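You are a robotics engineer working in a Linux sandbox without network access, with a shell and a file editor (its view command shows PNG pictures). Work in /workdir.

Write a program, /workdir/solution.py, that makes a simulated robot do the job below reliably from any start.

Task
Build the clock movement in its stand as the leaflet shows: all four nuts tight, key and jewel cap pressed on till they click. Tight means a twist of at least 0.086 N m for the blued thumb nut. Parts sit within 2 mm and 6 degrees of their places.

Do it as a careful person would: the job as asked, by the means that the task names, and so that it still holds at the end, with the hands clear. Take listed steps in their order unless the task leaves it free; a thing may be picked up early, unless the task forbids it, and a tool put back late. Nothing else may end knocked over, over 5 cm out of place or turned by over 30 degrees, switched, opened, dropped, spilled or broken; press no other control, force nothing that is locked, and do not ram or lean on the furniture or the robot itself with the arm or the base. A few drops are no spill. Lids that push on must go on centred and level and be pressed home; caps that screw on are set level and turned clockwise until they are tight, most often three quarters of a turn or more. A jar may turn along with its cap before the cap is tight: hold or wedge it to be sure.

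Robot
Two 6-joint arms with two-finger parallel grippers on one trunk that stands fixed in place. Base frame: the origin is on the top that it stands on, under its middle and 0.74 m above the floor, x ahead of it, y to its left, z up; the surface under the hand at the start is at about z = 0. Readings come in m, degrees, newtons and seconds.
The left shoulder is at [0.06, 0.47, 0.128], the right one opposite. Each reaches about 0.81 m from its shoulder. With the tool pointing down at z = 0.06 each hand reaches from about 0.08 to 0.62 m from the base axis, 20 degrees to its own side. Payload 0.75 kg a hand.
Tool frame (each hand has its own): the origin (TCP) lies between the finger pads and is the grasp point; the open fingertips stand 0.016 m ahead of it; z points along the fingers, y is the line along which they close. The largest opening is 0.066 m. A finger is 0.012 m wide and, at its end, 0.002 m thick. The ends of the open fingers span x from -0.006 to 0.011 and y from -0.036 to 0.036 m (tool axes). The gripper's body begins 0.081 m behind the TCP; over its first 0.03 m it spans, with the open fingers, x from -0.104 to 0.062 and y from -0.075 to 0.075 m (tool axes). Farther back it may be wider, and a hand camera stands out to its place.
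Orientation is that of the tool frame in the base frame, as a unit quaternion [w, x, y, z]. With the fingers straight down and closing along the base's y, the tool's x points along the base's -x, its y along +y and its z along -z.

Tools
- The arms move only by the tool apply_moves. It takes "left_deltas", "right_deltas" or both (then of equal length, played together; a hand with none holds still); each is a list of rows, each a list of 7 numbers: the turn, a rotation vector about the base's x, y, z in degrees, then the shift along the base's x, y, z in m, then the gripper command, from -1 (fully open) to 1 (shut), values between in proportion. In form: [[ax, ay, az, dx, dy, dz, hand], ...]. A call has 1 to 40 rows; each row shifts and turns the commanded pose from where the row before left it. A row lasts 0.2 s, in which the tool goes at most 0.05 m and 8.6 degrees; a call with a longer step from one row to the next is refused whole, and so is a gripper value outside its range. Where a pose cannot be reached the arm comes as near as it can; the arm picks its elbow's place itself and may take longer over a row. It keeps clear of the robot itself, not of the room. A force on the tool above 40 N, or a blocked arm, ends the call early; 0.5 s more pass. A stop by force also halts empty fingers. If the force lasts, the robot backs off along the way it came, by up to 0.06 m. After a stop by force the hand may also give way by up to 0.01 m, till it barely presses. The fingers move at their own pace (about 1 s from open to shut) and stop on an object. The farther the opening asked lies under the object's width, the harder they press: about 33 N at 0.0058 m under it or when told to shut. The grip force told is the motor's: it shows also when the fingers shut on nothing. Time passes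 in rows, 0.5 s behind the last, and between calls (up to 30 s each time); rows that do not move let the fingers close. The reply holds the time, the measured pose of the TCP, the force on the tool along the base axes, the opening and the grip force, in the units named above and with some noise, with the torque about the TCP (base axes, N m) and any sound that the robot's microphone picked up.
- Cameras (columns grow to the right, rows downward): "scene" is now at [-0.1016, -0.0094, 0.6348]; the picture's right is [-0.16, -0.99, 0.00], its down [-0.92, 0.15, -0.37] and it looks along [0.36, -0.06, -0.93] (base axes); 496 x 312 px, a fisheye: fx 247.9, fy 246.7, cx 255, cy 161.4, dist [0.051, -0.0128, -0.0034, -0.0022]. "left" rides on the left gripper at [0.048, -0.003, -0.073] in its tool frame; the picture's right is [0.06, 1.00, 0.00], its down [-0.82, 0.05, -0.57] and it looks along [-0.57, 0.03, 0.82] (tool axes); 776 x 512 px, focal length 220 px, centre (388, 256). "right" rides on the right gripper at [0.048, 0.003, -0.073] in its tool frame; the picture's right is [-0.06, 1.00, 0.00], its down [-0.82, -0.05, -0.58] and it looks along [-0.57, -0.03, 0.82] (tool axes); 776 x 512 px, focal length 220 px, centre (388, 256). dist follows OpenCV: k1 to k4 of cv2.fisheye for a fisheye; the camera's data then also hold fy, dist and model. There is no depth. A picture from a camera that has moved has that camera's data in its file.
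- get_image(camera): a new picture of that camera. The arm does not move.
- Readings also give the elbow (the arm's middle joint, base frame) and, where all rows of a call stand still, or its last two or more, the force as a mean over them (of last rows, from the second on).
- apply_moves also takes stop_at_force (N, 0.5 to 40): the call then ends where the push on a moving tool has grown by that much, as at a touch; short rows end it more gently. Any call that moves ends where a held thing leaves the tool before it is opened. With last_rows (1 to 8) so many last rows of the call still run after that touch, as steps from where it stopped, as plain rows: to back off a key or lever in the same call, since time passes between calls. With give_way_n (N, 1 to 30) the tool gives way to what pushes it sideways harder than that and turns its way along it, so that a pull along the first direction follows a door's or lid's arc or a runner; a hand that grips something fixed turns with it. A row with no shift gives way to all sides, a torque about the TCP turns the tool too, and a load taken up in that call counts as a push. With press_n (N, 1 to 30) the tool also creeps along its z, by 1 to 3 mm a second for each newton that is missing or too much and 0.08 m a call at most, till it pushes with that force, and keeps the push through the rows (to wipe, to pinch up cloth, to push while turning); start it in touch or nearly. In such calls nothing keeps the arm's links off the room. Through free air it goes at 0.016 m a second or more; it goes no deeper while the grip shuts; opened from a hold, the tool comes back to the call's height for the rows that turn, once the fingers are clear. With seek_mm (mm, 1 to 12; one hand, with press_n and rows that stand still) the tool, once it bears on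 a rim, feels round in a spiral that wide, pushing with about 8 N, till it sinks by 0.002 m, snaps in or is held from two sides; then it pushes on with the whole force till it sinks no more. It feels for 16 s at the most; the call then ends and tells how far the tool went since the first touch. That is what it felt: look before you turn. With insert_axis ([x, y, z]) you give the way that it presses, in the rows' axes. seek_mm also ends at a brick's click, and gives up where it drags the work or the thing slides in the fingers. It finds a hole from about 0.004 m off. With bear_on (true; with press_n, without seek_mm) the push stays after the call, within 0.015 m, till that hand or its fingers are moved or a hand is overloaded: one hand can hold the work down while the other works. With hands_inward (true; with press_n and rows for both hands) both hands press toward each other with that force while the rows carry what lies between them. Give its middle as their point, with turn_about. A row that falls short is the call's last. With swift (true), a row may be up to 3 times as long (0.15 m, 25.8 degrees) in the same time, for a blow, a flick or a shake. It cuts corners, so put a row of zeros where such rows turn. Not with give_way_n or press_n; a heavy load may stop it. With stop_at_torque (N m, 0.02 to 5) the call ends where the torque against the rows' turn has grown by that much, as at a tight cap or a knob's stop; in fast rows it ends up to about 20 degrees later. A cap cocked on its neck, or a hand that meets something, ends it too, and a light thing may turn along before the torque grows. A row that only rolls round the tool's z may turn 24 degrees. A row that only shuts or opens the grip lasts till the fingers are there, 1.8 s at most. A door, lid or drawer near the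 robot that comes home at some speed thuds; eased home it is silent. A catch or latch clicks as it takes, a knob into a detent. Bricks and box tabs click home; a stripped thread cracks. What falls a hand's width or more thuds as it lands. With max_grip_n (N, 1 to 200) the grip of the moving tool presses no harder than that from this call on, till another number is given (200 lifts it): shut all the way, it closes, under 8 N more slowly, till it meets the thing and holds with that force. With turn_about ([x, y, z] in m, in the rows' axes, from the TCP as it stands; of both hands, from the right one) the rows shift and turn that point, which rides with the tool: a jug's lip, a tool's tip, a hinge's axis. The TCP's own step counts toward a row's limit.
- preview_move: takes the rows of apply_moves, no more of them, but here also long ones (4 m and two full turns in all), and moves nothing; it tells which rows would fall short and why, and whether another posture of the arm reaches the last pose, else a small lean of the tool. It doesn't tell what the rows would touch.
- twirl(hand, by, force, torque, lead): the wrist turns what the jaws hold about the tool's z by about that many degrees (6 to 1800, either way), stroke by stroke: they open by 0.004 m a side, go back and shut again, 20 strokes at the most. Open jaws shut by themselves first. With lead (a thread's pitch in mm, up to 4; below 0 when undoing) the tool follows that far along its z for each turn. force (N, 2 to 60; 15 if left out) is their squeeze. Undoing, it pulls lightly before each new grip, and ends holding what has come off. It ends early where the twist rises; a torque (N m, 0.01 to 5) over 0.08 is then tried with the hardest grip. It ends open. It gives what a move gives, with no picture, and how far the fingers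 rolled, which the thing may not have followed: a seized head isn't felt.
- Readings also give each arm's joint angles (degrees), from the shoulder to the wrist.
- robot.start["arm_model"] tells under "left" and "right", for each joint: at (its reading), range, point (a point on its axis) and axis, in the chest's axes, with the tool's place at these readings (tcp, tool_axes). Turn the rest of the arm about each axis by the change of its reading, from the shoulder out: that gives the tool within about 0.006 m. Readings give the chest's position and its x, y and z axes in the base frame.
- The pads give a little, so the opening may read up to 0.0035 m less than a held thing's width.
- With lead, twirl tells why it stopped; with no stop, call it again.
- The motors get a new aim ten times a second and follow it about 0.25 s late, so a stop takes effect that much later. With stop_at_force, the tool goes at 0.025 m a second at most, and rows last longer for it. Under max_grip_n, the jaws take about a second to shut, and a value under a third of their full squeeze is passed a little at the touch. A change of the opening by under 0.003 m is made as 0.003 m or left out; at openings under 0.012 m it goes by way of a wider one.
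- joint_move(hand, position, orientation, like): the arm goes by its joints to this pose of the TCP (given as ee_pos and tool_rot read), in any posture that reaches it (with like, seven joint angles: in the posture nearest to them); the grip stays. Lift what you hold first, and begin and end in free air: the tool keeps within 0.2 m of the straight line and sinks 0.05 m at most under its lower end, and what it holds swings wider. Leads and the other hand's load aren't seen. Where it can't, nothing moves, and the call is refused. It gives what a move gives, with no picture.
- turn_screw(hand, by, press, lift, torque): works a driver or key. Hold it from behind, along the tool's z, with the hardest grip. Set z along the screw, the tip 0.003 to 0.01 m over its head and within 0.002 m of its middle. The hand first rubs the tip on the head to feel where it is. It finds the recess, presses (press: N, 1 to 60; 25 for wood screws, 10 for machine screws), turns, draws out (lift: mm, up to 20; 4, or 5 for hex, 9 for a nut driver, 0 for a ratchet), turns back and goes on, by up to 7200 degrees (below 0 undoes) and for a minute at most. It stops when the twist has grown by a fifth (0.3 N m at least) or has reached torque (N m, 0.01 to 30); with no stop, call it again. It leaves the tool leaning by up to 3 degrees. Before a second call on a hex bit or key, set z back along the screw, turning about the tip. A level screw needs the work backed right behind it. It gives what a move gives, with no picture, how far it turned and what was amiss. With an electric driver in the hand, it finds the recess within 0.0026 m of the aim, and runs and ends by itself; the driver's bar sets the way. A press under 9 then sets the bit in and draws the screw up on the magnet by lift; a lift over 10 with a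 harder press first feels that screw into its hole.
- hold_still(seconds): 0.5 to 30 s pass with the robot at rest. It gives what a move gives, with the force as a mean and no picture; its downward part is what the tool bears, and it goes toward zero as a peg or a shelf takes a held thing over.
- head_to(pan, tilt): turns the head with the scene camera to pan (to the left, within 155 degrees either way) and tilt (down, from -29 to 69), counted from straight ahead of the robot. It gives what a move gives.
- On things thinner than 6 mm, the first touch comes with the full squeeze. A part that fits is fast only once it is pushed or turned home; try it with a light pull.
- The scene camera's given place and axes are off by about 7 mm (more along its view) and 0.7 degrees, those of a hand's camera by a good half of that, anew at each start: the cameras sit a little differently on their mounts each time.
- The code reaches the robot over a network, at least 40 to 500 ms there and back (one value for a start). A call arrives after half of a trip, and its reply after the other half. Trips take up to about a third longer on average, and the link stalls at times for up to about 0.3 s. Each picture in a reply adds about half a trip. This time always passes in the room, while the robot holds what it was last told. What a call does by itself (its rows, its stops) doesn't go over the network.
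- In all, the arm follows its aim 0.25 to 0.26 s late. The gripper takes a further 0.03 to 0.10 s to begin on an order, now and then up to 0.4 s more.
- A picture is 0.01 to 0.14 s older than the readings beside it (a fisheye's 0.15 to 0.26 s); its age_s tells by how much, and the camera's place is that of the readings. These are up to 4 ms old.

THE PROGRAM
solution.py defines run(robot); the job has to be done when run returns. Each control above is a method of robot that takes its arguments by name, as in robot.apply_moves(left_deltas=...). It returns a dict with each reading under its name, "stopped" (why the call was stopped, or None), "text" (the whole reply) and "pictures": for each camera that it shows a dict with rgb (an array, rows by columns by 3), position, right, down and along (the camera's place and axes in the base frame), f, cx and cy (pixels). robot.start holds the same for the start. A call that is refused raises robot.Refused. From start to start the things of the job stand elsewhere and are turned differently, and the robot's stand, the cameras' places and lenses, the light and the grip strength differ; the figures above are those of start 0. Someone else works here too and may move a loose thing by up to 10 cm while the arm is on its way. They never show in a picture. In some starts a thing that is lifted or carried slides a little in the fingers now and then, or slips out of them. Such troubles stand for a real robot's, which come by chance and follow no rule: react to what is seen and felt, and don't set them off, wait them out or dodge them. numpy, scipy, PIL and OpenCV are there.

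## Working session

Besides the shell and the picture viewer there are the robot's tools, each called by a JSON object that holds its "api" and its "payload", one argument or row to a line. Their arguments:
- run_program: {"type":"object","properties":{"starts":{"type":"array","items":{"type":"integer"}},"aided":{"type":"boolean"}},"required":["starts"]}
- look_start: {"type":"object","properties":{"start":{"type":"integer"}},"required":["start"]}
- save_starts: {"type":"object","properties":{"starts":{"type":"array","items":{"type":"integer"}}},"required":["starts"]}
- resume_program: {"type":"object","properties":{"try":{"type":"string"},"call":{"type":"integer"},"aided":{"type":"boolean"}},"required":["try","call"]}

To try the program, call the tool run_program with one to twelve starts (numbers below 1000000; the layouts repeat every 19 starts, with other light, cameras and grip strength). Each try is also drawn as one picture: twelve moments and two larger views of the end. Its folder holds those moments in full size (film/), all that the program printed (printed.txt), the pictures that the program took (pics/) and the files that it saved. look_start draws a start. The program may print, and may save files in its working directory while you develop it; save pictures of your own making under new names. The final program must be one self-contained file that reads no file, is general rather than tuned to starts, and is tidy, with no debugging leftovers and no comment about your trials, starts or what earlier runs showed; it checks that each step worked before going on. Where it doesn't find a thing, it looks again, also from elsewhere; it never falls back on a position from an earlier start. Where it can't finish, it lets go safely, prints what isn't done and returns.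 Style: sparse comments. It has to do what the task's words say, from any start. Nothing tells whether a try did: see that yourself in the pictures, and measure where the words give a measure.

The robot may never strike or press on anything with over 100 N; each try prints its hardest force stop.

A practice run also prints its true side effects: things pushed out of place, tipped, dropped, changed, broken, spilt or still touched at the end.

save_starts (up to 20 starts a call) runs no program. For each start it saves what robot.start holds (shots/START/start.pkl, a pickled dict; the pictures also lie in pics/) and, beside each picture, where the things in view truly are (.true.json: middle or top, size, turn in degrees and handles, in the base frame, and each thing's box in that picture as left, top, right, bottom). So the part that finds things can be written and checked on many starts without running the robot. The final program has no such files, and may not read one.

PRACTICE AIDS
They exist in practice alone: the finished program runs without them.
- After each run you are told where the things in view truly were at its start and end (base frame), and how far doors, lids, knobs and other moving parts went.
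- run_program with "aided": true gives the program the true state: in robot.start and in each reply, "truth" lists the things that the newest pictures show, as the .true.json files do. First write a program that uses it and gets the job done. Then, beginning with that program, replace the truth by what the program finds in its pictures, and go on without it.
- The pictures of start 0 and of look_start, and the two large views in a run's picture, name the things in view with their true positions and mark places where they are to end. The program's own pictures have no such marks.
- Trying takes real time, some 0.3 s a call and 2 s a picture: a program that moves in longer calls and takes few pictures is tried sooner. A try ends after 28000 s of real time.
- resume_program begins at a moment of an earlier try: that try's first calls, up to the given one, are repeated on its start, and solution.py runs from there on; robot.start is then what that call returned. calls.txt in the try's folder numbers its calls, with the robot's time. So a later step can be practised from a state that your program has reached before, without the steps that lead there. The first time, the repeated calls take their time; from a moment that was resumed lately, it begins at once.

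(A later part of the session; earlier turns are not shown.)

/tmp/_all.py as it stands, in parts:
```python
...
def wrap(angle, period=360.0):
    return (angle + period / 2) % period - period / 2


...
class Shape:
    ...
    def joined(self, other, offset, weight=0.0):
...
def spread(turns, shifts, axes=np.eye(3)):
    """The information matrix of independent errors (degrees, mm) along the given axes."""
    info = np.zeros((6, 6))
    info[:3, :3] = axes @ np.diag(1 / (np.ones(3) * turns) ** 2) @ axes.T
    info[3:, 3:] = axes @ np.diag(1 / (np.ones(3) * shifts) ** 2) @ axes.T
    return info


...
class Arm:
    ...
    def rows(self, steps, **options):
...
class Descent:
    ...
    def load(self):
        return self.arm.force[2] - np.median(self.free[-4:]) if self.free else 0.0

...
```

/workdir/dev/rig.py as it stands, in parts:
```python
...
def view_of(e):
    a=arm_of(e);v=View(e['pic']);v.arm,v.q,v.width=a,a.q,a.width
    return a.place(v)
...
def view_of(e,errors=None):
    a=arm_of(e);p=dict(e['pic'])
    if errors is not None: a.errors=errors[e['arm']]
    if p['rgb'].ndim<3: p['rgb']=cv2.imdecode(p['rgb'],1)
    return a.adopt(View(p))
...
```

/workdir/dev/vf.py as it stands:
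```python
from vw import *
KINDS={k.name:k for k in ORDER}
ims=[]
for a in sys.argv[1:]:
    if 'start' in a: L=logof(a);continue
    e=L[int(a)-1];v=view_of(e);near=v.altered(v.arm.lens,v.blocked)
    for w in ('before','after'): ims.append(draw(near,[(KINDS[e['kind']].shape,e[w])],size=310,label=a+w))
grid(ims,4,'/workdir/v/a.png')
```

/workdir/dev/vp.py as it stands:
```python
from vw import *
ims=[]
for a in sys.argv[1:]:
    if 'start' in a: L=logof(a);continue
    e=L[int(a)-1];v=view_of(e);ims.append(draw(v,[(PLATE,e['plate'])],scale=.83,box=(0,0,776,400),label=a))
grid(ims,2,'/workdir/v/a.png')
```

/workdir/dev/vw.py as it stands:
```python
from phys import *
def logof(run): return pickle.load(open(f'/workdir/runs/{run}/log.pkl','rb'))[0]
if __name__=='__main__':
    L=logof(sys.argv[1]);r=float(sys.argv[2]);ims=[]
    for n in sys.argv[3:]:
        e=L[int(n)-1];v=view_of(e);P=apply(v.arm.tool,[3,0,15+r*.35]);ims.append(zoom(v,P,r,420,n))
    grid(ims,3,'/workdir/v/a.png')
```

```bash
cd /workdir; cat src/g_recog.py; sed -n 1,129p src/e_calib.py
```

```text
REST_TOP = 18.0
FAINT, FAIR, SURE, CERTAIN = 0.2, 0.38, 0.5, 0.6
BRIDGES, AIRY = (CROSS, STRAIGHT), (LARGE, MEDIUM, SMALL, ESCAPE, ANCHOR, STRAIGHT)
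TINTS = {BARREL: (0.14, 0), LARGE: (0.3, 0), MEDIUM: (0.32, 0), SMALL: (0.32, 0), ANCHOR: (0, 0.18), PILLAR: (0.72, 0),
         NUT: (0, 0.75), BALANCE: (0.01, 0.07), CAP: (0, 0.72), KEY: (0.72, 0)}


@functools.lru_cache(None)
def resting_ways(kind):
    """The rotations in which a kind of part can lie on a level top."""
    solids = kind.shape.solids
    middles = np.array([np.array([x, y, (z0 + z1) / 2])[[0, 2, 1] if upright else [0, 1, 2]] for x, y, _, _, z0, z1, upright in solids])
    centre = np.average(middles, 0, (solids[:, 2] ** 2 - solids[:, 3].clip(0) ** 2) * (solids[:, 5] - solids[:, 4]))
    hull = ConvexHull(kind.cloud)
    corners, ways = kind.cloud[hull.vertices] - centre, []
    downs = hull.equations[:, :3]
    if not kind.period:
        downs = np.c_[np.hypot(downs[:, 0], downs[:, 1]), 0 * downs[:, 0], downs[:, 2]]
    heights = (downs @ corners.T).max(1)
    for down, height in sorted(zip(downs, heights), key=lambda pair: pair[1]):
        way = swing(down + [1e-4, 0, 0], -UP)
        twins = [down, down * [-1, -1, 1]] if kind.period == 180 else [down]
        rocked = [rot_y(k) @ way for k in (-3, 3)] + [turn(np.array(k) * 2) @ way for k in itertools.product((-1, 1), (-1, 0, 1), (0,)) if kind.period]
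        if all((corners @ -other[2]).max() > height for other in rocked) and \
                all(angle_between(twin, -other[2]) > 12 for twin in twins for other in ways):
            ways.append(way)
    return ways


def attitudes(kind, usual):
    """Rotations to try when looking for a part: as it usually stands, or fallen and propped up."""
    if usual:
        ways = [rot_x(90) if kind is KEY else np.eye(3)]
        return [rot_z(yaw) @ way for way in ways for yaw in (range(0, 360 if kind is KEY else kind.period, 10) or [0])]
    ways = resting_ways(kind) + [rot_y(tilt) for tilt in (15, 32) if not kind.period]
    if kind is KEY:
        ways += [turn(lean) @ rot_x(90) for lean in ((18, 0, 0), (-18, 0, 0), (0, 18, 0), (0, -18, 0))]
    return [rot_z(yaw) @ way for way in ways for yaw in (range(0, 360, 15) if kind.period or abs(way[2, 2]) < 0.99 else [0])]


def best_views(views, spot, count=4):
    ranked = []
    for view in views:
        uv = view.project(spot + lattice(12, 12) + UP * 14)
        far = norm(view.pose[:3, 3] - spot)
        if far < 380 and view.clear(uv).mean() > 0.7:
            at = uv.clip(0, view.size - 1).astype(int)
            ranked.append((far + 150 * (view.trust[at[:, 1], at[:, 0]] == 0).mean(), len(ranked), view))
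    return [view for *_, view in sorted(ranked)[:count]]


def off_colour(kind, stuff, slack):
    """How far the shares of brass and blue among these pixels are from the kind's."""
    shares = [(stuff == material).sum() / max(len(stuff), 1) for material in (BRASS, BLUE)]
    return np.maximum(np.abs(np.sqrt(shares) - np.sqrt(TINTS.get(kind, (0, 0)))) - slack, 0).sum()


def merit(part, views):
    """How well a part's edges, outline and colours agree with the views; about 0.5 to 0.8 for a true one."""
    scores, weights = [0.0], [0.01]
    for view in views:
        found = fit(part.kind.shape, [view], part.pose, spread(0.3, (2, 2, 0.5)), reaches=(3.5, 2.5, 1.5, 1.5))
        window, mask = silhouette(view, apply(found.pose, part.kind.cloud))
        odd, inner = view.odd[window], (mask > 0) & (view.materials[window] != UNSEEN)
        outer = (cv2.dilate(mask, np.ones((13, 13))) > cv2.dilate(mask, np.ones((7, 7)))) & (view.trust[window] > 0)
        if found.seen > 0.15 and view.clear(view.project(part.cloud()[::9])).mean() > 0.7:
            spill = odd[outer].sum() / (outer.sum() + 5) - 0.12 * (part.kind in BRIDGES)
            empty = max((0.55 if part.kind in AIRY else 0.85) - odd[inner].mean(), 0)
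            scores.append(found.score - 0.6 * max(spill, 0) - 0.7 * empty - off_colour(part.kind, view.materials[window][inner], 0.17))
            weights.append(norm(view.pose[:3, 3] - part.middle) ** -2 * 1e4)
    return np.average(scores, weights=weights)


def match(kind, views, spot, levels, usual):
    """The part of this kind that fits best near a spot."""
    offsets, starts = lattice(9 + kind.radius / 2.5, 1.5), []
    for axes, level in itertools.product(attitudes(kind, usual), levels):
        where = laid(kind, axes, spot, level)
        for some in (views[:3], views[:1]) if usual and not kind.period else (views[:3],):
            scores = scan(kind.shape, some, where, offsets)
            starts.append((scores.max(), len(starts), shifted(where, offsets[scores.argmax()])))
    prior = spread((0.5, 0.5, 6), (5, 5, 1)) if usual else spread(6, (5, 5, 2.5))
    parts = [Part(kind, fit(kind.shape, views, where, prior).pose) for *_, where in sorted(starts)[::-1][:2 if usual else 6]]
    for part in parts:
        part.merit, part.usual = merit(part, views) - (0 if usual else 0.02 + 0.04 * (part.tilt > 150)), usual
    return max(parts, key=lambda part: part.merit)


def matches(layout, spot, kinds, usual):
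    views = best_views(layout.views, spot)
    floor, stuff = layout.level(spot + lattice(8 if usual else 20, 8)), [np.zeros(0)]
    for view in views:
        near = covered(view, spot + box_points((-10, -10, floor.min()), (10, 10, 36), 40))
        stuff.append(view.materials[near & view.odd & (view.trust > 0)])
    stuff = np.concatenate(stuff)
    return [match(kind, views, spot, {*floor, *[REST_TOP] * (kind in BRIDGES and bool(floor.max()))}, usual)
            for kind in kinds if len(stuff) > 12 * len(views) * kind.radius / 5 > 0 and off_colour(kind, stuff, 0.38) == 0]


def overlap(a, b):
    return norm((a.middle - b.middle)[:2]) < max(0.7 * max(a.kind.radius, b.kind.radius), 9) + 8 * (max(a.tilt, b.tilt) > 40)


def assign(candidates, wanted):
    """The best choice of candidates for the wanted kinds, with no two in one place."""
    groups = []
    for part in sorted((part for part in candidates if part.merit > FAINT), key=lambda part: -part.merit):
        home = next((group for group in groups if overlap(part, group[0])), None)
        groups.append([part]) if home is None else home.append(part)
    table = [[next((part for part in group if part.kind is kind), None) for kind in wanted] for group in groups]
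    gains = np.reshape([[part.merit - FAINT if part else 0 for part in row] for row in table], (len(groups), len(wanted)))
    return [table[i][j] for i, j in zip(*linear_sum_assignment(gains, maximize=True)) if table[i][j]]


def recognise(layout, wanted, spots, thorough=False):
    """Finds parts of the wanted kinds among the spots; a kind is listed as often as it is wanted."""
    candidates = []
    for usual in (True, False):
        enough = CERTAIN + 0.1 if thorough else CERTAIN if usual else SURE - 0.07
        for spot in spots:
            sure = [part for part in assign(candidates, wanted) if part.merit > enough]
            kinds = [kind for kind in ORDER if wanted.count(kind) > sum(part.kind is kind for part in sure)]
            if kinds and not any(np.hypot(*(part.cloud() - spot)[:, :2].T).min() < 9 for part in sure):
                candidates += matches(layout, spot, kinds, usual)
    return assign(candidates, wanted)
FIT_DOUBT = 4.0


def overhead(picture, z, cell):
    """The fisheye's picture laid flat on the level z; rows run along x, columns along y."""
    x, y = np.meshgrid(np.arange(0, 700, cell), np.arange(-500, 500, cell), indexing="ij")
    axes = np.c_[picture["right"], picture["down"], picture["along"]]
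    seen = (np.dstack([x, y, np.full(x.shape, z)]) - np.array(picture["position"]) * 1000) @ axes
    off = np.maximum(np.hypot(seen[..., 0], seen[..., 1]), 1e-6)
    angle = np.arctan2(off, seen[..., 2])
    bent = angle * (1 + sum(k * angle ** (2 * i + 2) for i, k in enumerate(picture["dist"]))) / off
    u = seen[..., 0] * bent * picture["f"] + picture["cx"] - 0.5
    v = seen[..., 1] * bent * picture["fy"] + picture["cy"] - 0.5
    return cv2.remap(picture["rgb"], u.astype(np.float32), v.astype(np.float32), cv2.INTER_LINEAR)


def plate_guesses(picture, cell=3):
    """Places of plate-sized yellow rectangles, best first."""
    flat = overhead(picture, PLATE_TOP, cell).astype(np.float32)
    yellow = np.clip((flat[..., :2].min(2) - flat[..., 2]) / (flat.max(2) + 40), 0, 0.45)
    x, y = np.meshgrid(*[np.arange(-36, 37) * cell] * 2, indexing="ij")
    yaws, scores = np.arange(0, 180, 3), []
    for c, s in zip(np.cos(np.radians(yaws)), np.sin(np.radians(yaws))):
        out = np.maximum(np.abs(c * x + s * y) - 78, np.abs(c * y - s * x) - 42)
        inner = np.clip(0.5 - out / cell, 0, 1)
        border = np.clip(0.5 - (out - 14) / cell, 0, 1) - inner
        scores.append(cv2.filter2D(yellow, -1, inner / inner.sum() - border / border.sum()))
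    scores, guesses = np.array(scores), []
    for _ in range(3):
        k, i, j = np.unravel_index(scores.argmax(), scores.shape)
        guesses.append(pose(rot_z(yaws[k]), (i * cell, j * cell - 500, PLATE_TOP)))
        scores[:, max(i - 25, 0):i + 25, max(j - 25, 0):j + 25] = -1
    return guesses


class Calibration:
    """Joint offsets and camera mounts of both arms, with the plate's pose, from what the hand cameras see."""

    def __init__(self, arms):
        self.arms, self.plate, self.pending = arms, np.eye(4), []
        deviations = np.r_[[2.5] * 6, [0.5] * 3, 3, 3, 6]
        self.cover = np.diag(np.r_[deviations, deviations, 0.15, 0.15, 8, 40, 40, 0.4] ** 2)
        self.held = (np.zeros(24), self.plate, self.cover)

    def restart(self, plate):
        self.plate, self.pending = plate, []
        self.held = (self.held[0], plate, self.held[2])
        self.solve()

    def columns(self, arm):
        return slice(12 * self.arms.index(arm), 12 * self.arms.index(arm) + 12)

    def slopes(self, arm, q, eye, point):
        """How a pose at the point, measured from this eye, changes with the arm's errors."""
        _, axes, pivots = chain(arm.side, q + arm.errors[:6])
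        axes, pivots = np.vstack([axes, eye[:3, :3].T]), np.vstack([pivots, [eye[:3, 3]] * 3])
        slopes, mine = np.zeros((6, 30)), np.zeros((6, 12))
        mine[:, :9] = np.c_[axes, np.radians(np.cross(axes, point - pivots))].T
        mine[3:, 9:] = eye[:3, :3]
        slopes[:, self.columns(arm)] = mine
        return slopes

    def plate_terms(self, arm, q, eye):
        slopes = self.slopes(arm, q, eye, self.plate[:3, 3])
        slopes[:, 24:] = -np.eye(6)
        carry = lever(self.plate[:3, 3] - eye[:3, 3])
        return slopes, carry @ np.diag([0.05] * 3 + [0.2] * 3) ** 2 @ carry.T

    def expected(self, view):
        """The information that is had of the plate's pose in this view before it is looked at."""
        slopes, noise = self.plate_terms(view.arm, view.q, view.pose)
        return np.linalg.inv(slopes @ self.cover @ slopes.T + noise)

    def add_plate(self, view, found, prior):
        back = both_halves(view.pose).T
        cover = back @ np.linalg.inv(found.info - prior + np.eye(6) * 1e-3) @ back.T * FIT_DOUBT
        arm, q, read, seen = view.arm, view.q, view.read, inverse(view.pose) @ found.pose

        def terms():
            eye = arm.correction(q) @ read @ arm.mount_error
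            slopes, noise = self.plate_terms(arm, q, eye)
            return gap(eye @ seen, self.plate), slopes, noise + both_halves(eye) @ cover @ both_halves(eye).T
        self.pending.append(terms)

    def add_fingers(self, view):
        arm, shape = view.arm, finger_shape(view.width)
        bare = view.altered(arm.lens, np.zeros_like(view.blocked))
        found = fit(shape, [bare], np.eye(4), spread(2, 8), reaches=(24, 16, 10, 6, 4, 2.5, 1.5, 1.5))
        if found.score < 0.6:
            return False
        seen, cover = inverse(bare.pose) @ found.pose, np.linalg.inv(found.info) * FIT_DOUBT

        def terms():
            slopes = self.slopes(arm, arm.q, arm.lens, np.zeros(3))
            slopes[:, self.columns(arm)][:, :6] = 0
            return gap(arm.lens @ seen, np.eye(4)), slopes, cover + np.diag([0.2] * 3 + [0.2] * 3) ** 2
        self.pending.append(terms)
        return True

    def solve(self, rounds=4):
        errors, plate, cover = self.held
        prior = np.linalg.inv(cover)
        for k in range(rounds):
            drift = np.r_[np.concatenate([arm.errors for arm in self.arms]) - errors, gap(self.plate, plate)]
            info, pull = prior.copy(), prior @ drift
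            for terms in self.pending:
                miss, slopes, noise = terms()
                weight = np.linalg.inv(noise)
                weight /= 1 + (k > 0) * miss @ weight @ miss / 20
                info += slopes.T @ weight @ slopes
                pull += slopes.T @ weight @ miss
            self.cover = np.linalg.inv(info)
            step = -self.cover @ pull
            self.plate = nudged(self.plate, step[24:])
            for arm in self.arms:
                arm.errors = arm.errors + step[self.columns(arm)]

    def commit(self, slide=0.0):
        """Keeps what is known as the new prior; the plate may since have slid by about this much."""
        self.cover = self.cover + np.diag(np.r_[np.zeros(26), slide / 2, slide, slide, 0] ** 2)
        self.held, self.pending = (np.concatenate([arm.errors for arm in self.arms]), self.plate, self.cover), []

    def gain(self, arm, tool):
        """How much a picture of the plate from this pose would tell."""
        eye = tool @ arm.lens
        slopes, noise = self.plate_terms(arm, joints_for(arm.side, tool), eye)
        far = (norm(eye[:3, 3] - self.plate[:3, 3]) / 150) ** 2
        noise = noise + np.diag(np.r_[0.12, 0.12, 0.06, 0.15, 0.15, 0.3] * far) ** 2
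        return np.linalg.slogdet(np.eye(6) + np.linalg.solve(noise, slopes @ self.cover @ slopes.T))[1]
```

```bash
cd /workdir; python dev/vf.py 028_start11 138 195 028_start14 98 230 244 028_start7 102; grep -v "peck\|lower\|stroke" runs/028_start14/notes.txt | sed -n '/pallet anchor at/,/pillar at/p' | cut -c1-150
```

```text
[569s 91p] pallet anchor at [263. 342.  10.] tilt 75 left 30 -35 cost 6.6 ('RELAY', array([160., -35.,   0.]), 0)
[574s 92p]    sight 0.66 [ 1.5 -0.6  1.1  1.2 -0.4 -1.4]
[576s 93p]    sight 0.69 [ 0.5  0.6 -0.2 -0.8  1.4  1. ]
[579s 93p]    reach [ 0.1 -0.1 -0.1  0.3 -0.3  0.5] -3.5
[582s 94p]    follow 0 0.51 [ 0.1 -0.4 -0.6] [-0.1 -0.1  0. ] [0.51 0.49 0.52 0.53 0.53 0.5  0.51 0.52 0.5 ]
[590s 95p]    follow 0 0.82 [ 0.2  0.1 -0.5] [ 0.   0.2 -0.1] [0.82 0.85 0.8  0.84 0.8  0.76 0.78 0.8  0.79]
[605s 95p] pallet anchor at [161. -33.  20.] tilt 0 right 180 10 cost 1.2 direct
[610s 96p]    sight 0.63 [-0.1 -0.   3.9  0.5 -3.9 -0.2]
[612s 97p]    sight 0.64 [-0.1 -0.1  0.3 -0.4 -0.1 -0.9]
[614s 97p]    reach [ 0.   0.  -0.1  0.1 -0.   0.3] -1.2
[616s 98p]    follow 0.09 0.71 [ 1.7  2.5 10.2] [-3.6  0.   6.6] [0.62 0.63 0.63 0.63 0.71 0.27 0.28 0.28 0.71]
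[620s 99p]    follow 0 0.74 [ 0.2  0.2 -0.1] [ 0. -0. -0.] [0.74 0.74 0.75 0.74 0.68 0.69 0.68 0.68 0.69]
[624s 100p]    follow 0 0.75 [-0.1  0.1  0. ] [ 0.  0. -0.] [0.75 0.77 0.76 0.75 0.31 0.33 0.31 0.32 0.32]
[642s 101p]    follow 0 0.74 [ 0.  -0.3  0. ] [-0.1 -0.  -0. ] [0.74 0.75 0.74 0.74 0.66 0.65 0.66 0.7  0.68]
[647s 102p]    follow 0 0.74 [-0.1 -0.4  0.1] [0.1 0.  0.1] [0.74 0.74 0.74 0.74 0.33 0.32 0.32 0.69 0.32]
[668s 103p]    inspect 0.66 0.68 [-0.1 -0.2 -7.6  0.  -0.2 -0. ] [0.66 0.65 0.65 0.34 0.31 0.27]
[675s 105p]    reach [-0.1  0.2 -0.1  0.1  0.2 -0.2] -1.1
[678s 105p]    adjust -0.0 -7.6 [ 0.  -0.   7.4 -0.2  0.2 -0.1]
[683s 106p]    inspect 0.78 0.68 [ 0.1  0.1 -4.5  0.1  0.1  0.4] [0.78 0.78 0.78 0.77 0.39 0.35]
[690s 108p]    reach [-0.3  0.2 -0.5 -0.3 -0.6  0.5] -0.8
[693s 108p]    adjust 0.4 -4.5 [-0.1 -0.   4.5 -0.2  0.1 -0. ]
[698s 109p]    inspect 0.73 0.68 [ 0.2 -0.2 -1.  -0.   0.1 -0.6] [0.73 0.73 0.72 0.33 0.32 0.32]
[699s 109p] pillar at [197. 125.  20.] tilt 0 left 285 10 cost 0.3 direct
```

View /workdir/v/a.png

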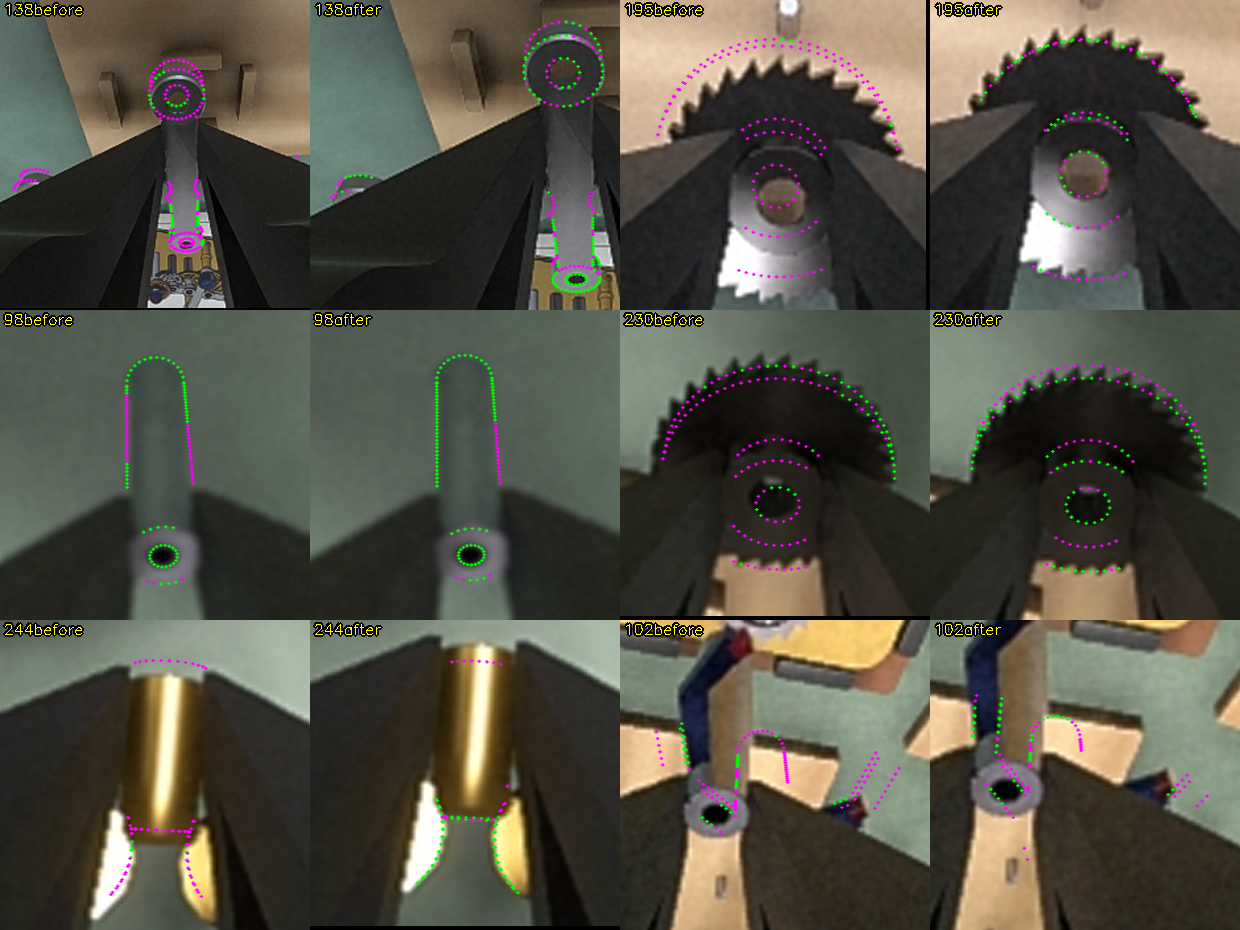

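```bash
cd /workdir; cat dev/rig.py | head -70; cat > /tmp/y1.py <<'E'
import sys;sys.path.insert(0,'/workdir/dev')
from vw import *
for r in ('028_start4','028_start14','028_start11','028_start6','028_start3','027_start2'):
    L=logof(r);last=None;out=[]
    for i,e in enumerate(L):
        T=e.get('truth') or []
        a=[t for t in T if 'anchor' in t['name']];p=[t for t in T if 'plate' in t['name'] or 'movement' in t['name'] or 'stand' in t['name']]
        if a and p and a[0]['centre'][2]>0.035 and a[0]['centre'][2]<0.047:
            y=round(wrap(a[0]['yaw']-p[0]['yaw']),1)
            if y!=last: out.append((i+1,y))
            last=y
    print(r,out,[t['name'] for t in p])
E
python /tmp/y1.py; tail -12 runs/028_start6/notes.txt | cut -c1-160
```

```text
import sys;sys.path.insert(0,'/workdir/dev')
from load import *
class Rig:
    def __init__(s,robot,known=True):
        s.robot=robot;s.arms=[Arm(robot,n,s.reply) for n in('right','left')];s.R,s.L=s.arms;s.log=[]
        if known:
            s.R.errors=np.array([0.85,0.38,-0.85,-2.78,1.11,2.94,0.06,-0.29,0.19,-0.95,2.92,6.75])
            s.L.errors=np.array([-1.3,-0.14,0.2,1.45,1.84,1.6,0.2,0.1,-0.22,-0.12,0.06,-1.54])
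    def reply(s,r):
        s.last=r
        for a in s.arms:a.take(r)
    def pic(s,a,tag=''):
        r=s.robot.get_image(camera=a.name);s.truth=r.get('truth')
        s.log.append(dict(tag=tag,arm=a.name,pic=r['pictures'][a.name],truth=r.get('truth'),state={b.name:dict(q=b.q,read=b.read,width=b.width,errors=b.errors.copy()) for b in s.arms}))
        v=View(r['pictures'][a.name]);v.arm,v.q,v.width=a,a.q,a.width
        return a.place(v)
    def save(s): pickle.dump(s.log,open('log.pkl','wb'))
class Fake:
    def __init__(s,name,st):
        s.a=Arm.__new__(Arm);a=s.a;a.name=name;a.side=1 if name=='right' else -1;a.bias=np.zeros(3);a.looks=0;a.__dict__.update(st)
def arm_of(e,name=None):
    name=name or e['arm'];return Fake(name,e['state'][name]).a
def view_of(e):
    a=arm_of(e);v=View(e['pic']);v.arm,v.q,v.width=a,a.q,a.width
    return a.place(v)
def aim(a,P,R,d,row=150):
    u=a.lens[:3,:3]@unit([0,(row-256)/220,1])
    return pose(R,np.array(P,float)-R@(a.lens[:3,3]+d*u))
LOG=[]
def record(b):
    """log every hand picture of a Bench"""
    def look(s):
        r=s.robot.get_image(camera=s.name);p=dict(r['pictures'][s.name]);b.truth=r.get('truth')
        v=s.adopt(View(p));p['rgb']=cv2.imencode('.png',p['rgb'][:400])[1]
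        LOG.append(dict(tag=getattr(b,'tag',''),arm=s.name,pic=p,truth=r.get('truth'),plate=b.plate.copy(),state={a.name:dict(q=a.q,read=a.read,width=a.width,errors=a.errors.copy()) for a in b.arms}))
        v.index=len(LOG)-1
        return v
    Arm.look=look
def save_log(extra=None): pickle.dump((LOG,extra),open('log.pkl','wb'))
def view_of(e,errors=None):
    a=arm_of(e);p=dict(e['pic'])
    if errors is not None: a.errors=errors[e['arm']]
    if p['rgb'].ndim<3: p['rgb']=cv2.imdecode(p['rgb'],1)
    return a.adopt(View(p))
def zoom(v,P,r,size=380,label='',gamma=.8):
    c=v.project(np.array(P,float));d=apply(inverse(v.pose),P)[2];R=r*v.f/d;s=size/(2*R)
    M=np.array([[s,0,-(c[0]-R)*s],[0,s,-(c[1]-R)*s]]);im=cv2.warpAffine(v.rgb[...,::-1].copy(),M,(size,size),flags=cv2.INTER_CUBIC)
    im=(255*(im/255.)**gamma).astype(np.uint8);cv2.putText(im,label,(3,14),0,0.5,(0,0,255));return im
028_start4 [] []
028_start14 [(103, -7.0), (106, -5.0), (109, -1.0)] []
028_start11 [(111, -2.0), (117, -1.0)] []
028_start6 [(138, 1.0)] []
028_start3 [] []
027_start2 [] []
[1534s 208p]    peck 2.0 [ 0.2 -0.   0.3  0.7 -0.1 -0. ] -3.1
[1535s 208p]    peck 6.8 [-0.2 -0.1 -0.1 -0.1 -0.9 -0. ] -4.2
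[1535s 208p]    lower [-1.   0.   4.2] -4.2 [-0.8  0.9  0.2]
[1535s 208p]    lower [-1.6  0.2  4.1] -1.2 [-0.8  1.4  3.2]
[1535s 208p]    lower [-1.4  0.2  1.7] -0.7 [0.7 3.3 3.8]
[1536s 208p]    lower [-1.6 -0.8  0.1] 1.5 [-0.2  3.1  6. ]
[1540s 209p]    inspect 0.11 0.42 [-0.5 -0.6 77.1 -0.3  0.1 10.1] [0.11 0.11 0.1  0.1  0.09 0.09]
[1543s 210p]    inspect 0.22 0.55 [ -0.9  -0.6 145.2   0.    0.2   4.5] [0.22 0.21 0.2  0.2  0.2  0.19]
[1546s 211p]    inspect 0.22 0.57 [ 0.3  0.9  0.   0.1 -0.1  7.2] [0.22 0.22 0.2  0.2  0.18 0.17]
[1549s 212p]    inspect 0.27 0.51 [  0.5   1.5 164.4   0.1  -0.1   6.8] [0.27 0.26 0.25 0.25 0.25 0.21]
[1549s 212p] PRINT Trying again: the winding key is not on its pin.
[1587s 221p] PRINT Stopped: the plate was not found. Not done: winding key.
```

```bash
cd /workdir; sed -i "s/if a and p and/if a and/; s/-p\[0\]\['yaw'\]/-py/; s/^    L=logof(r);last=None;out=\[\]/    L=logof(r);last=None;out=[];py=heading(L[60]['plate'][:3,0])/" /tmp/y1.py; python /tmp/y1.py;  python - <<'E'
import sys;sys.path.insert(0,'/workdir/dev')
from vw import *
L,T=pickle.load(open('/workdir/runs/028_start4/log.pkl','rb'));print([(t['name'],t['yaw']) for t in T if 'plate' in t['name'] or 'stand' in t['name']])
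E
python dev/vp.py 028_start6 210 212 213 214 028_start14 250 251 | tail -3; tail -4 runs/028_start14/notes.txt | cut -c1-140
```

```text
028_start4 [(133, 4.1), (136, 1.1), (139, 2.1), (142, 4.1), (145, 7.1)] []
028_start14 [(103, -7.1), (106, -5.1), (109, -1.1)] []
028_start11 [(111, -1.5), (117, -0.5)] []
028_start6 [(102, 1.3), (154, 0.3), (160, 1.3), (168, 0.3), (170, 1.3), (202, 0.3)] []
028_start3 [(96, 2.8), (99, -10.2), (102, 5.8), (105, -0.2), (162, -1.2), (186, -0.2), (190, -1.2)] []
027_start2 [] []
[]
[2026s 249p]    inspect 0.21 0.51 [ 0.1  0.2 77.5 -0.1  0.   0.1] [0.21 0.2  0.19 0.18 0.17 0.14]
[2029s 250p]    inspect 0.33 0.51 [  0.    0.4 158.3   0.1   0.2   7.7] [0.33 0.33 0.31 0.3  0.3  0.29]
[2029s 250p] PRINT Trying again: the winding key is not on its pin.
[2071s 260p] PRINT Stopped: the plate was not found. Not done: winding key.
```

View /workdir/v/a.png

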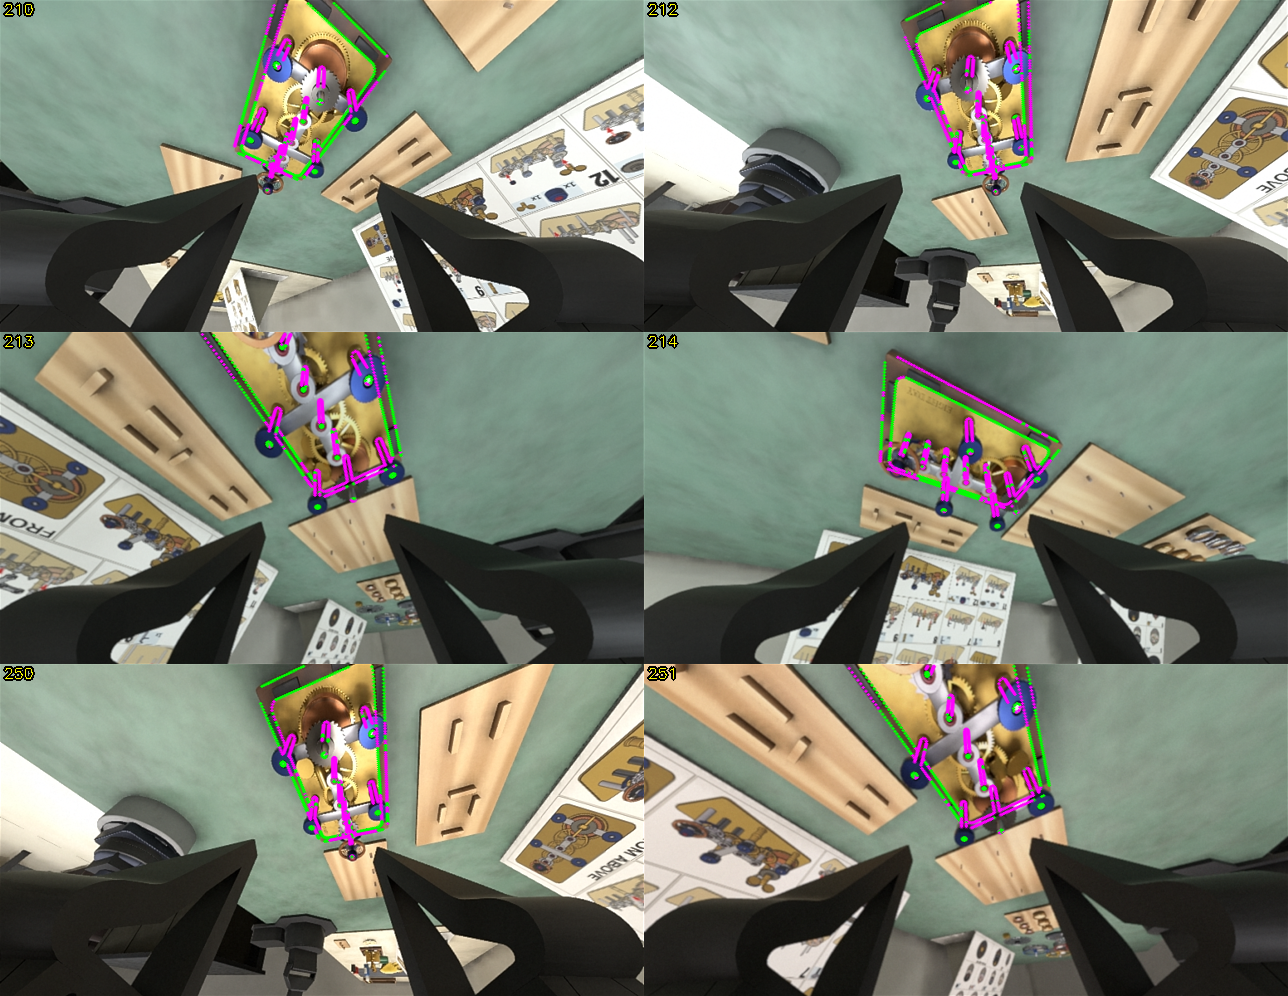

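```bash
cd /workdir; cat > /tmp/y2.py <<'E'
import sys;sys.path.insert(0,'/workdir/dev')
from vw import *
built=PLATE
for k in ORDER[:-1]:
    for s in k.seats: built=built.joined(k.shape,s[:3],0.5*(k in (*BRIDGES,NUT)))
print(PLATE.rows[:,12].sum(),built.rows[:,12].sum())
for r,ns in (('028_start6',range(203,216)),('028_start14',range(244,254))):
    L=logof(r)
    for n in ns:
        e=L[n-1];v=view_of(e);f=fit(built,[v],e['plate'],spread(1,3));g=fit(PLATE_RIM,[v],e['plate'],spread(1,3),None,(10,7,5,3,2))
        print(r,n,round(f.score,2),round(f.seen,2),gap(f.pose,e['plate']).round(1),round(g.score,2),gap(g.pose,e['plate']).round(1))
E
python /tmp/y2.py
```

```text
956.0 1830.3000000000002
028_start6 203 0.0 0.0 [0. 0. 0. 0. 0. 0.] 0.0 [0. 0. 0. 0. 0. 0.]
028_start6 204 0.0 0.0 [0. 0. 0. 0. 0. 0.] 0.0 [0. 0. 0. 0. 0. 0.]
028_start6 205 0.0 0.0 [0. 0. 0. 0. 0. 0.] 0.0 [0. 0. 0. 0. 0. 0.]
028_start6 206 0.64 0.48 [-0.1 -0.  -0.  -0.3 -0.9 -0.3] 0.72 [-0.2  0.4 -0.  -0.3 -0.7 -0.1]
028_start6 207 0.54 0.31 [-0.1 -0.  -0.  -0.2 -0.4 -0.1] 0.53 [-0.3 -0.1 -0.  -0.3 -0.1  0. ]
028_start6 208 0.57 0.31 [-0.1 -0.   0.   0.  -0.1  0.1] 0.53 [-0.3 -0.2 -0.  -0.   0.2  0.1]
028_start6 209 0.56 0.39 [-0.  -0.  -0.1  0.   0.  -0.1] 0.62 [-0.3 -0.2 -0.  -0.   0.2  0. ]
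028_start6 210 0.69 0.43 [-0.   0.   0.   0.4  0.  -0.5] 0.67 [-0.1  0.1  0.1  0.5  0.  -0.5]
028_start6 211 0.7 0.4 [ 0.1  0.1  0.1 -0.1  0.3 -0.3] 0.7 [ 0.1  0.4  0.2 -0.1  0.4 -0.1]
028_start6 212 0.69 0.42 [-0.1 -0.   0.   0.7  0.1 -0.1] 0.61 [-0.2 -0.2  0.1  0.7  0.1 -0.1]
028_start6 213 0.64 0.37 [-0.   0.  -0.1  0.2 -0.  -0.4] 0.52 [-0.  -0.  -0.   0.2 -4.5 -0.5]
028_start6 214 0.54 0.43 [ 0.  -0.1 -0.   0.4  0.3 -0.6] 0.53 [-0.3 -1.9  0.   1.7 -0.3 -3.7]
028_start6 215 0.0 0.0 [0. 0. 0. 0. 0. 0.] 0.0 [0. 0. 0. 0. 0. 0.]
028_start14 244 0.0 0.0 [0. 0. 0. 0. 0. 0.] 0.0 [0. 0. 0. 0. 0. 0.]
028_start14 245 0.57 0.31 [-0.1  0.1 -0.1 -0.6 -0.4 -0. ] 0.37 [ 0.3 -0.4 -0.2  5.1 -0.6  0.4]
028_start14 246 0.54 0.31 [-0.1  0.1 -0.1 -0.3  0.1  0.2] 0.43 [-0.2  0.2 -0.  -0.1  0.2  0.1]
028_start14 247 0.54 0.34 [-0.   0.2 -0.  -0.6  0.1  0.1] 0.43 [ 0.4  0.4 -0.1 -1.1 -0.2  0.4]
028_start14 248 0.69 0.43 [-0.   0.   0.   0.4  0.  -0.2] 0.67 [-0.2  0.3  0.1  0.5  0.  -0.1]
028_start14 249 0.72 0.4 [ 0.   0.   0.   0.3 -0.   0.2] 0.73 [0.3 0.3 0.3 0.3 0.  0.6]
028_start14 250 0.69 0.42 [-0.1 -0.1  0.   0.5 -0.1 -0.2] 0.61 [-0.3 -0.   0.2  0.5 -0.1 -0.2]
028_start14 251 0.65 0.36 [-0.1 -0.1 -0.  -0.2  0.  -0.3] 0.54 [ 0.1  0.2  0.1 -0.1 -4.7 -0.2]
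028_start14 252 0.53 0.42 [ 0.  -0.2  0.1  0.3 -0.1 -0.2] 0.61 [ 0.2 -0.1  0.2  0.3 -0.1 -0.1]
028_start14 253 0.1 0.4 [ 0.5  0.1  0.5 -0.   0.4  2. ] 0.12 [-1.1 -0.2  1.5 -0.6 -0.1 -1. ]
```

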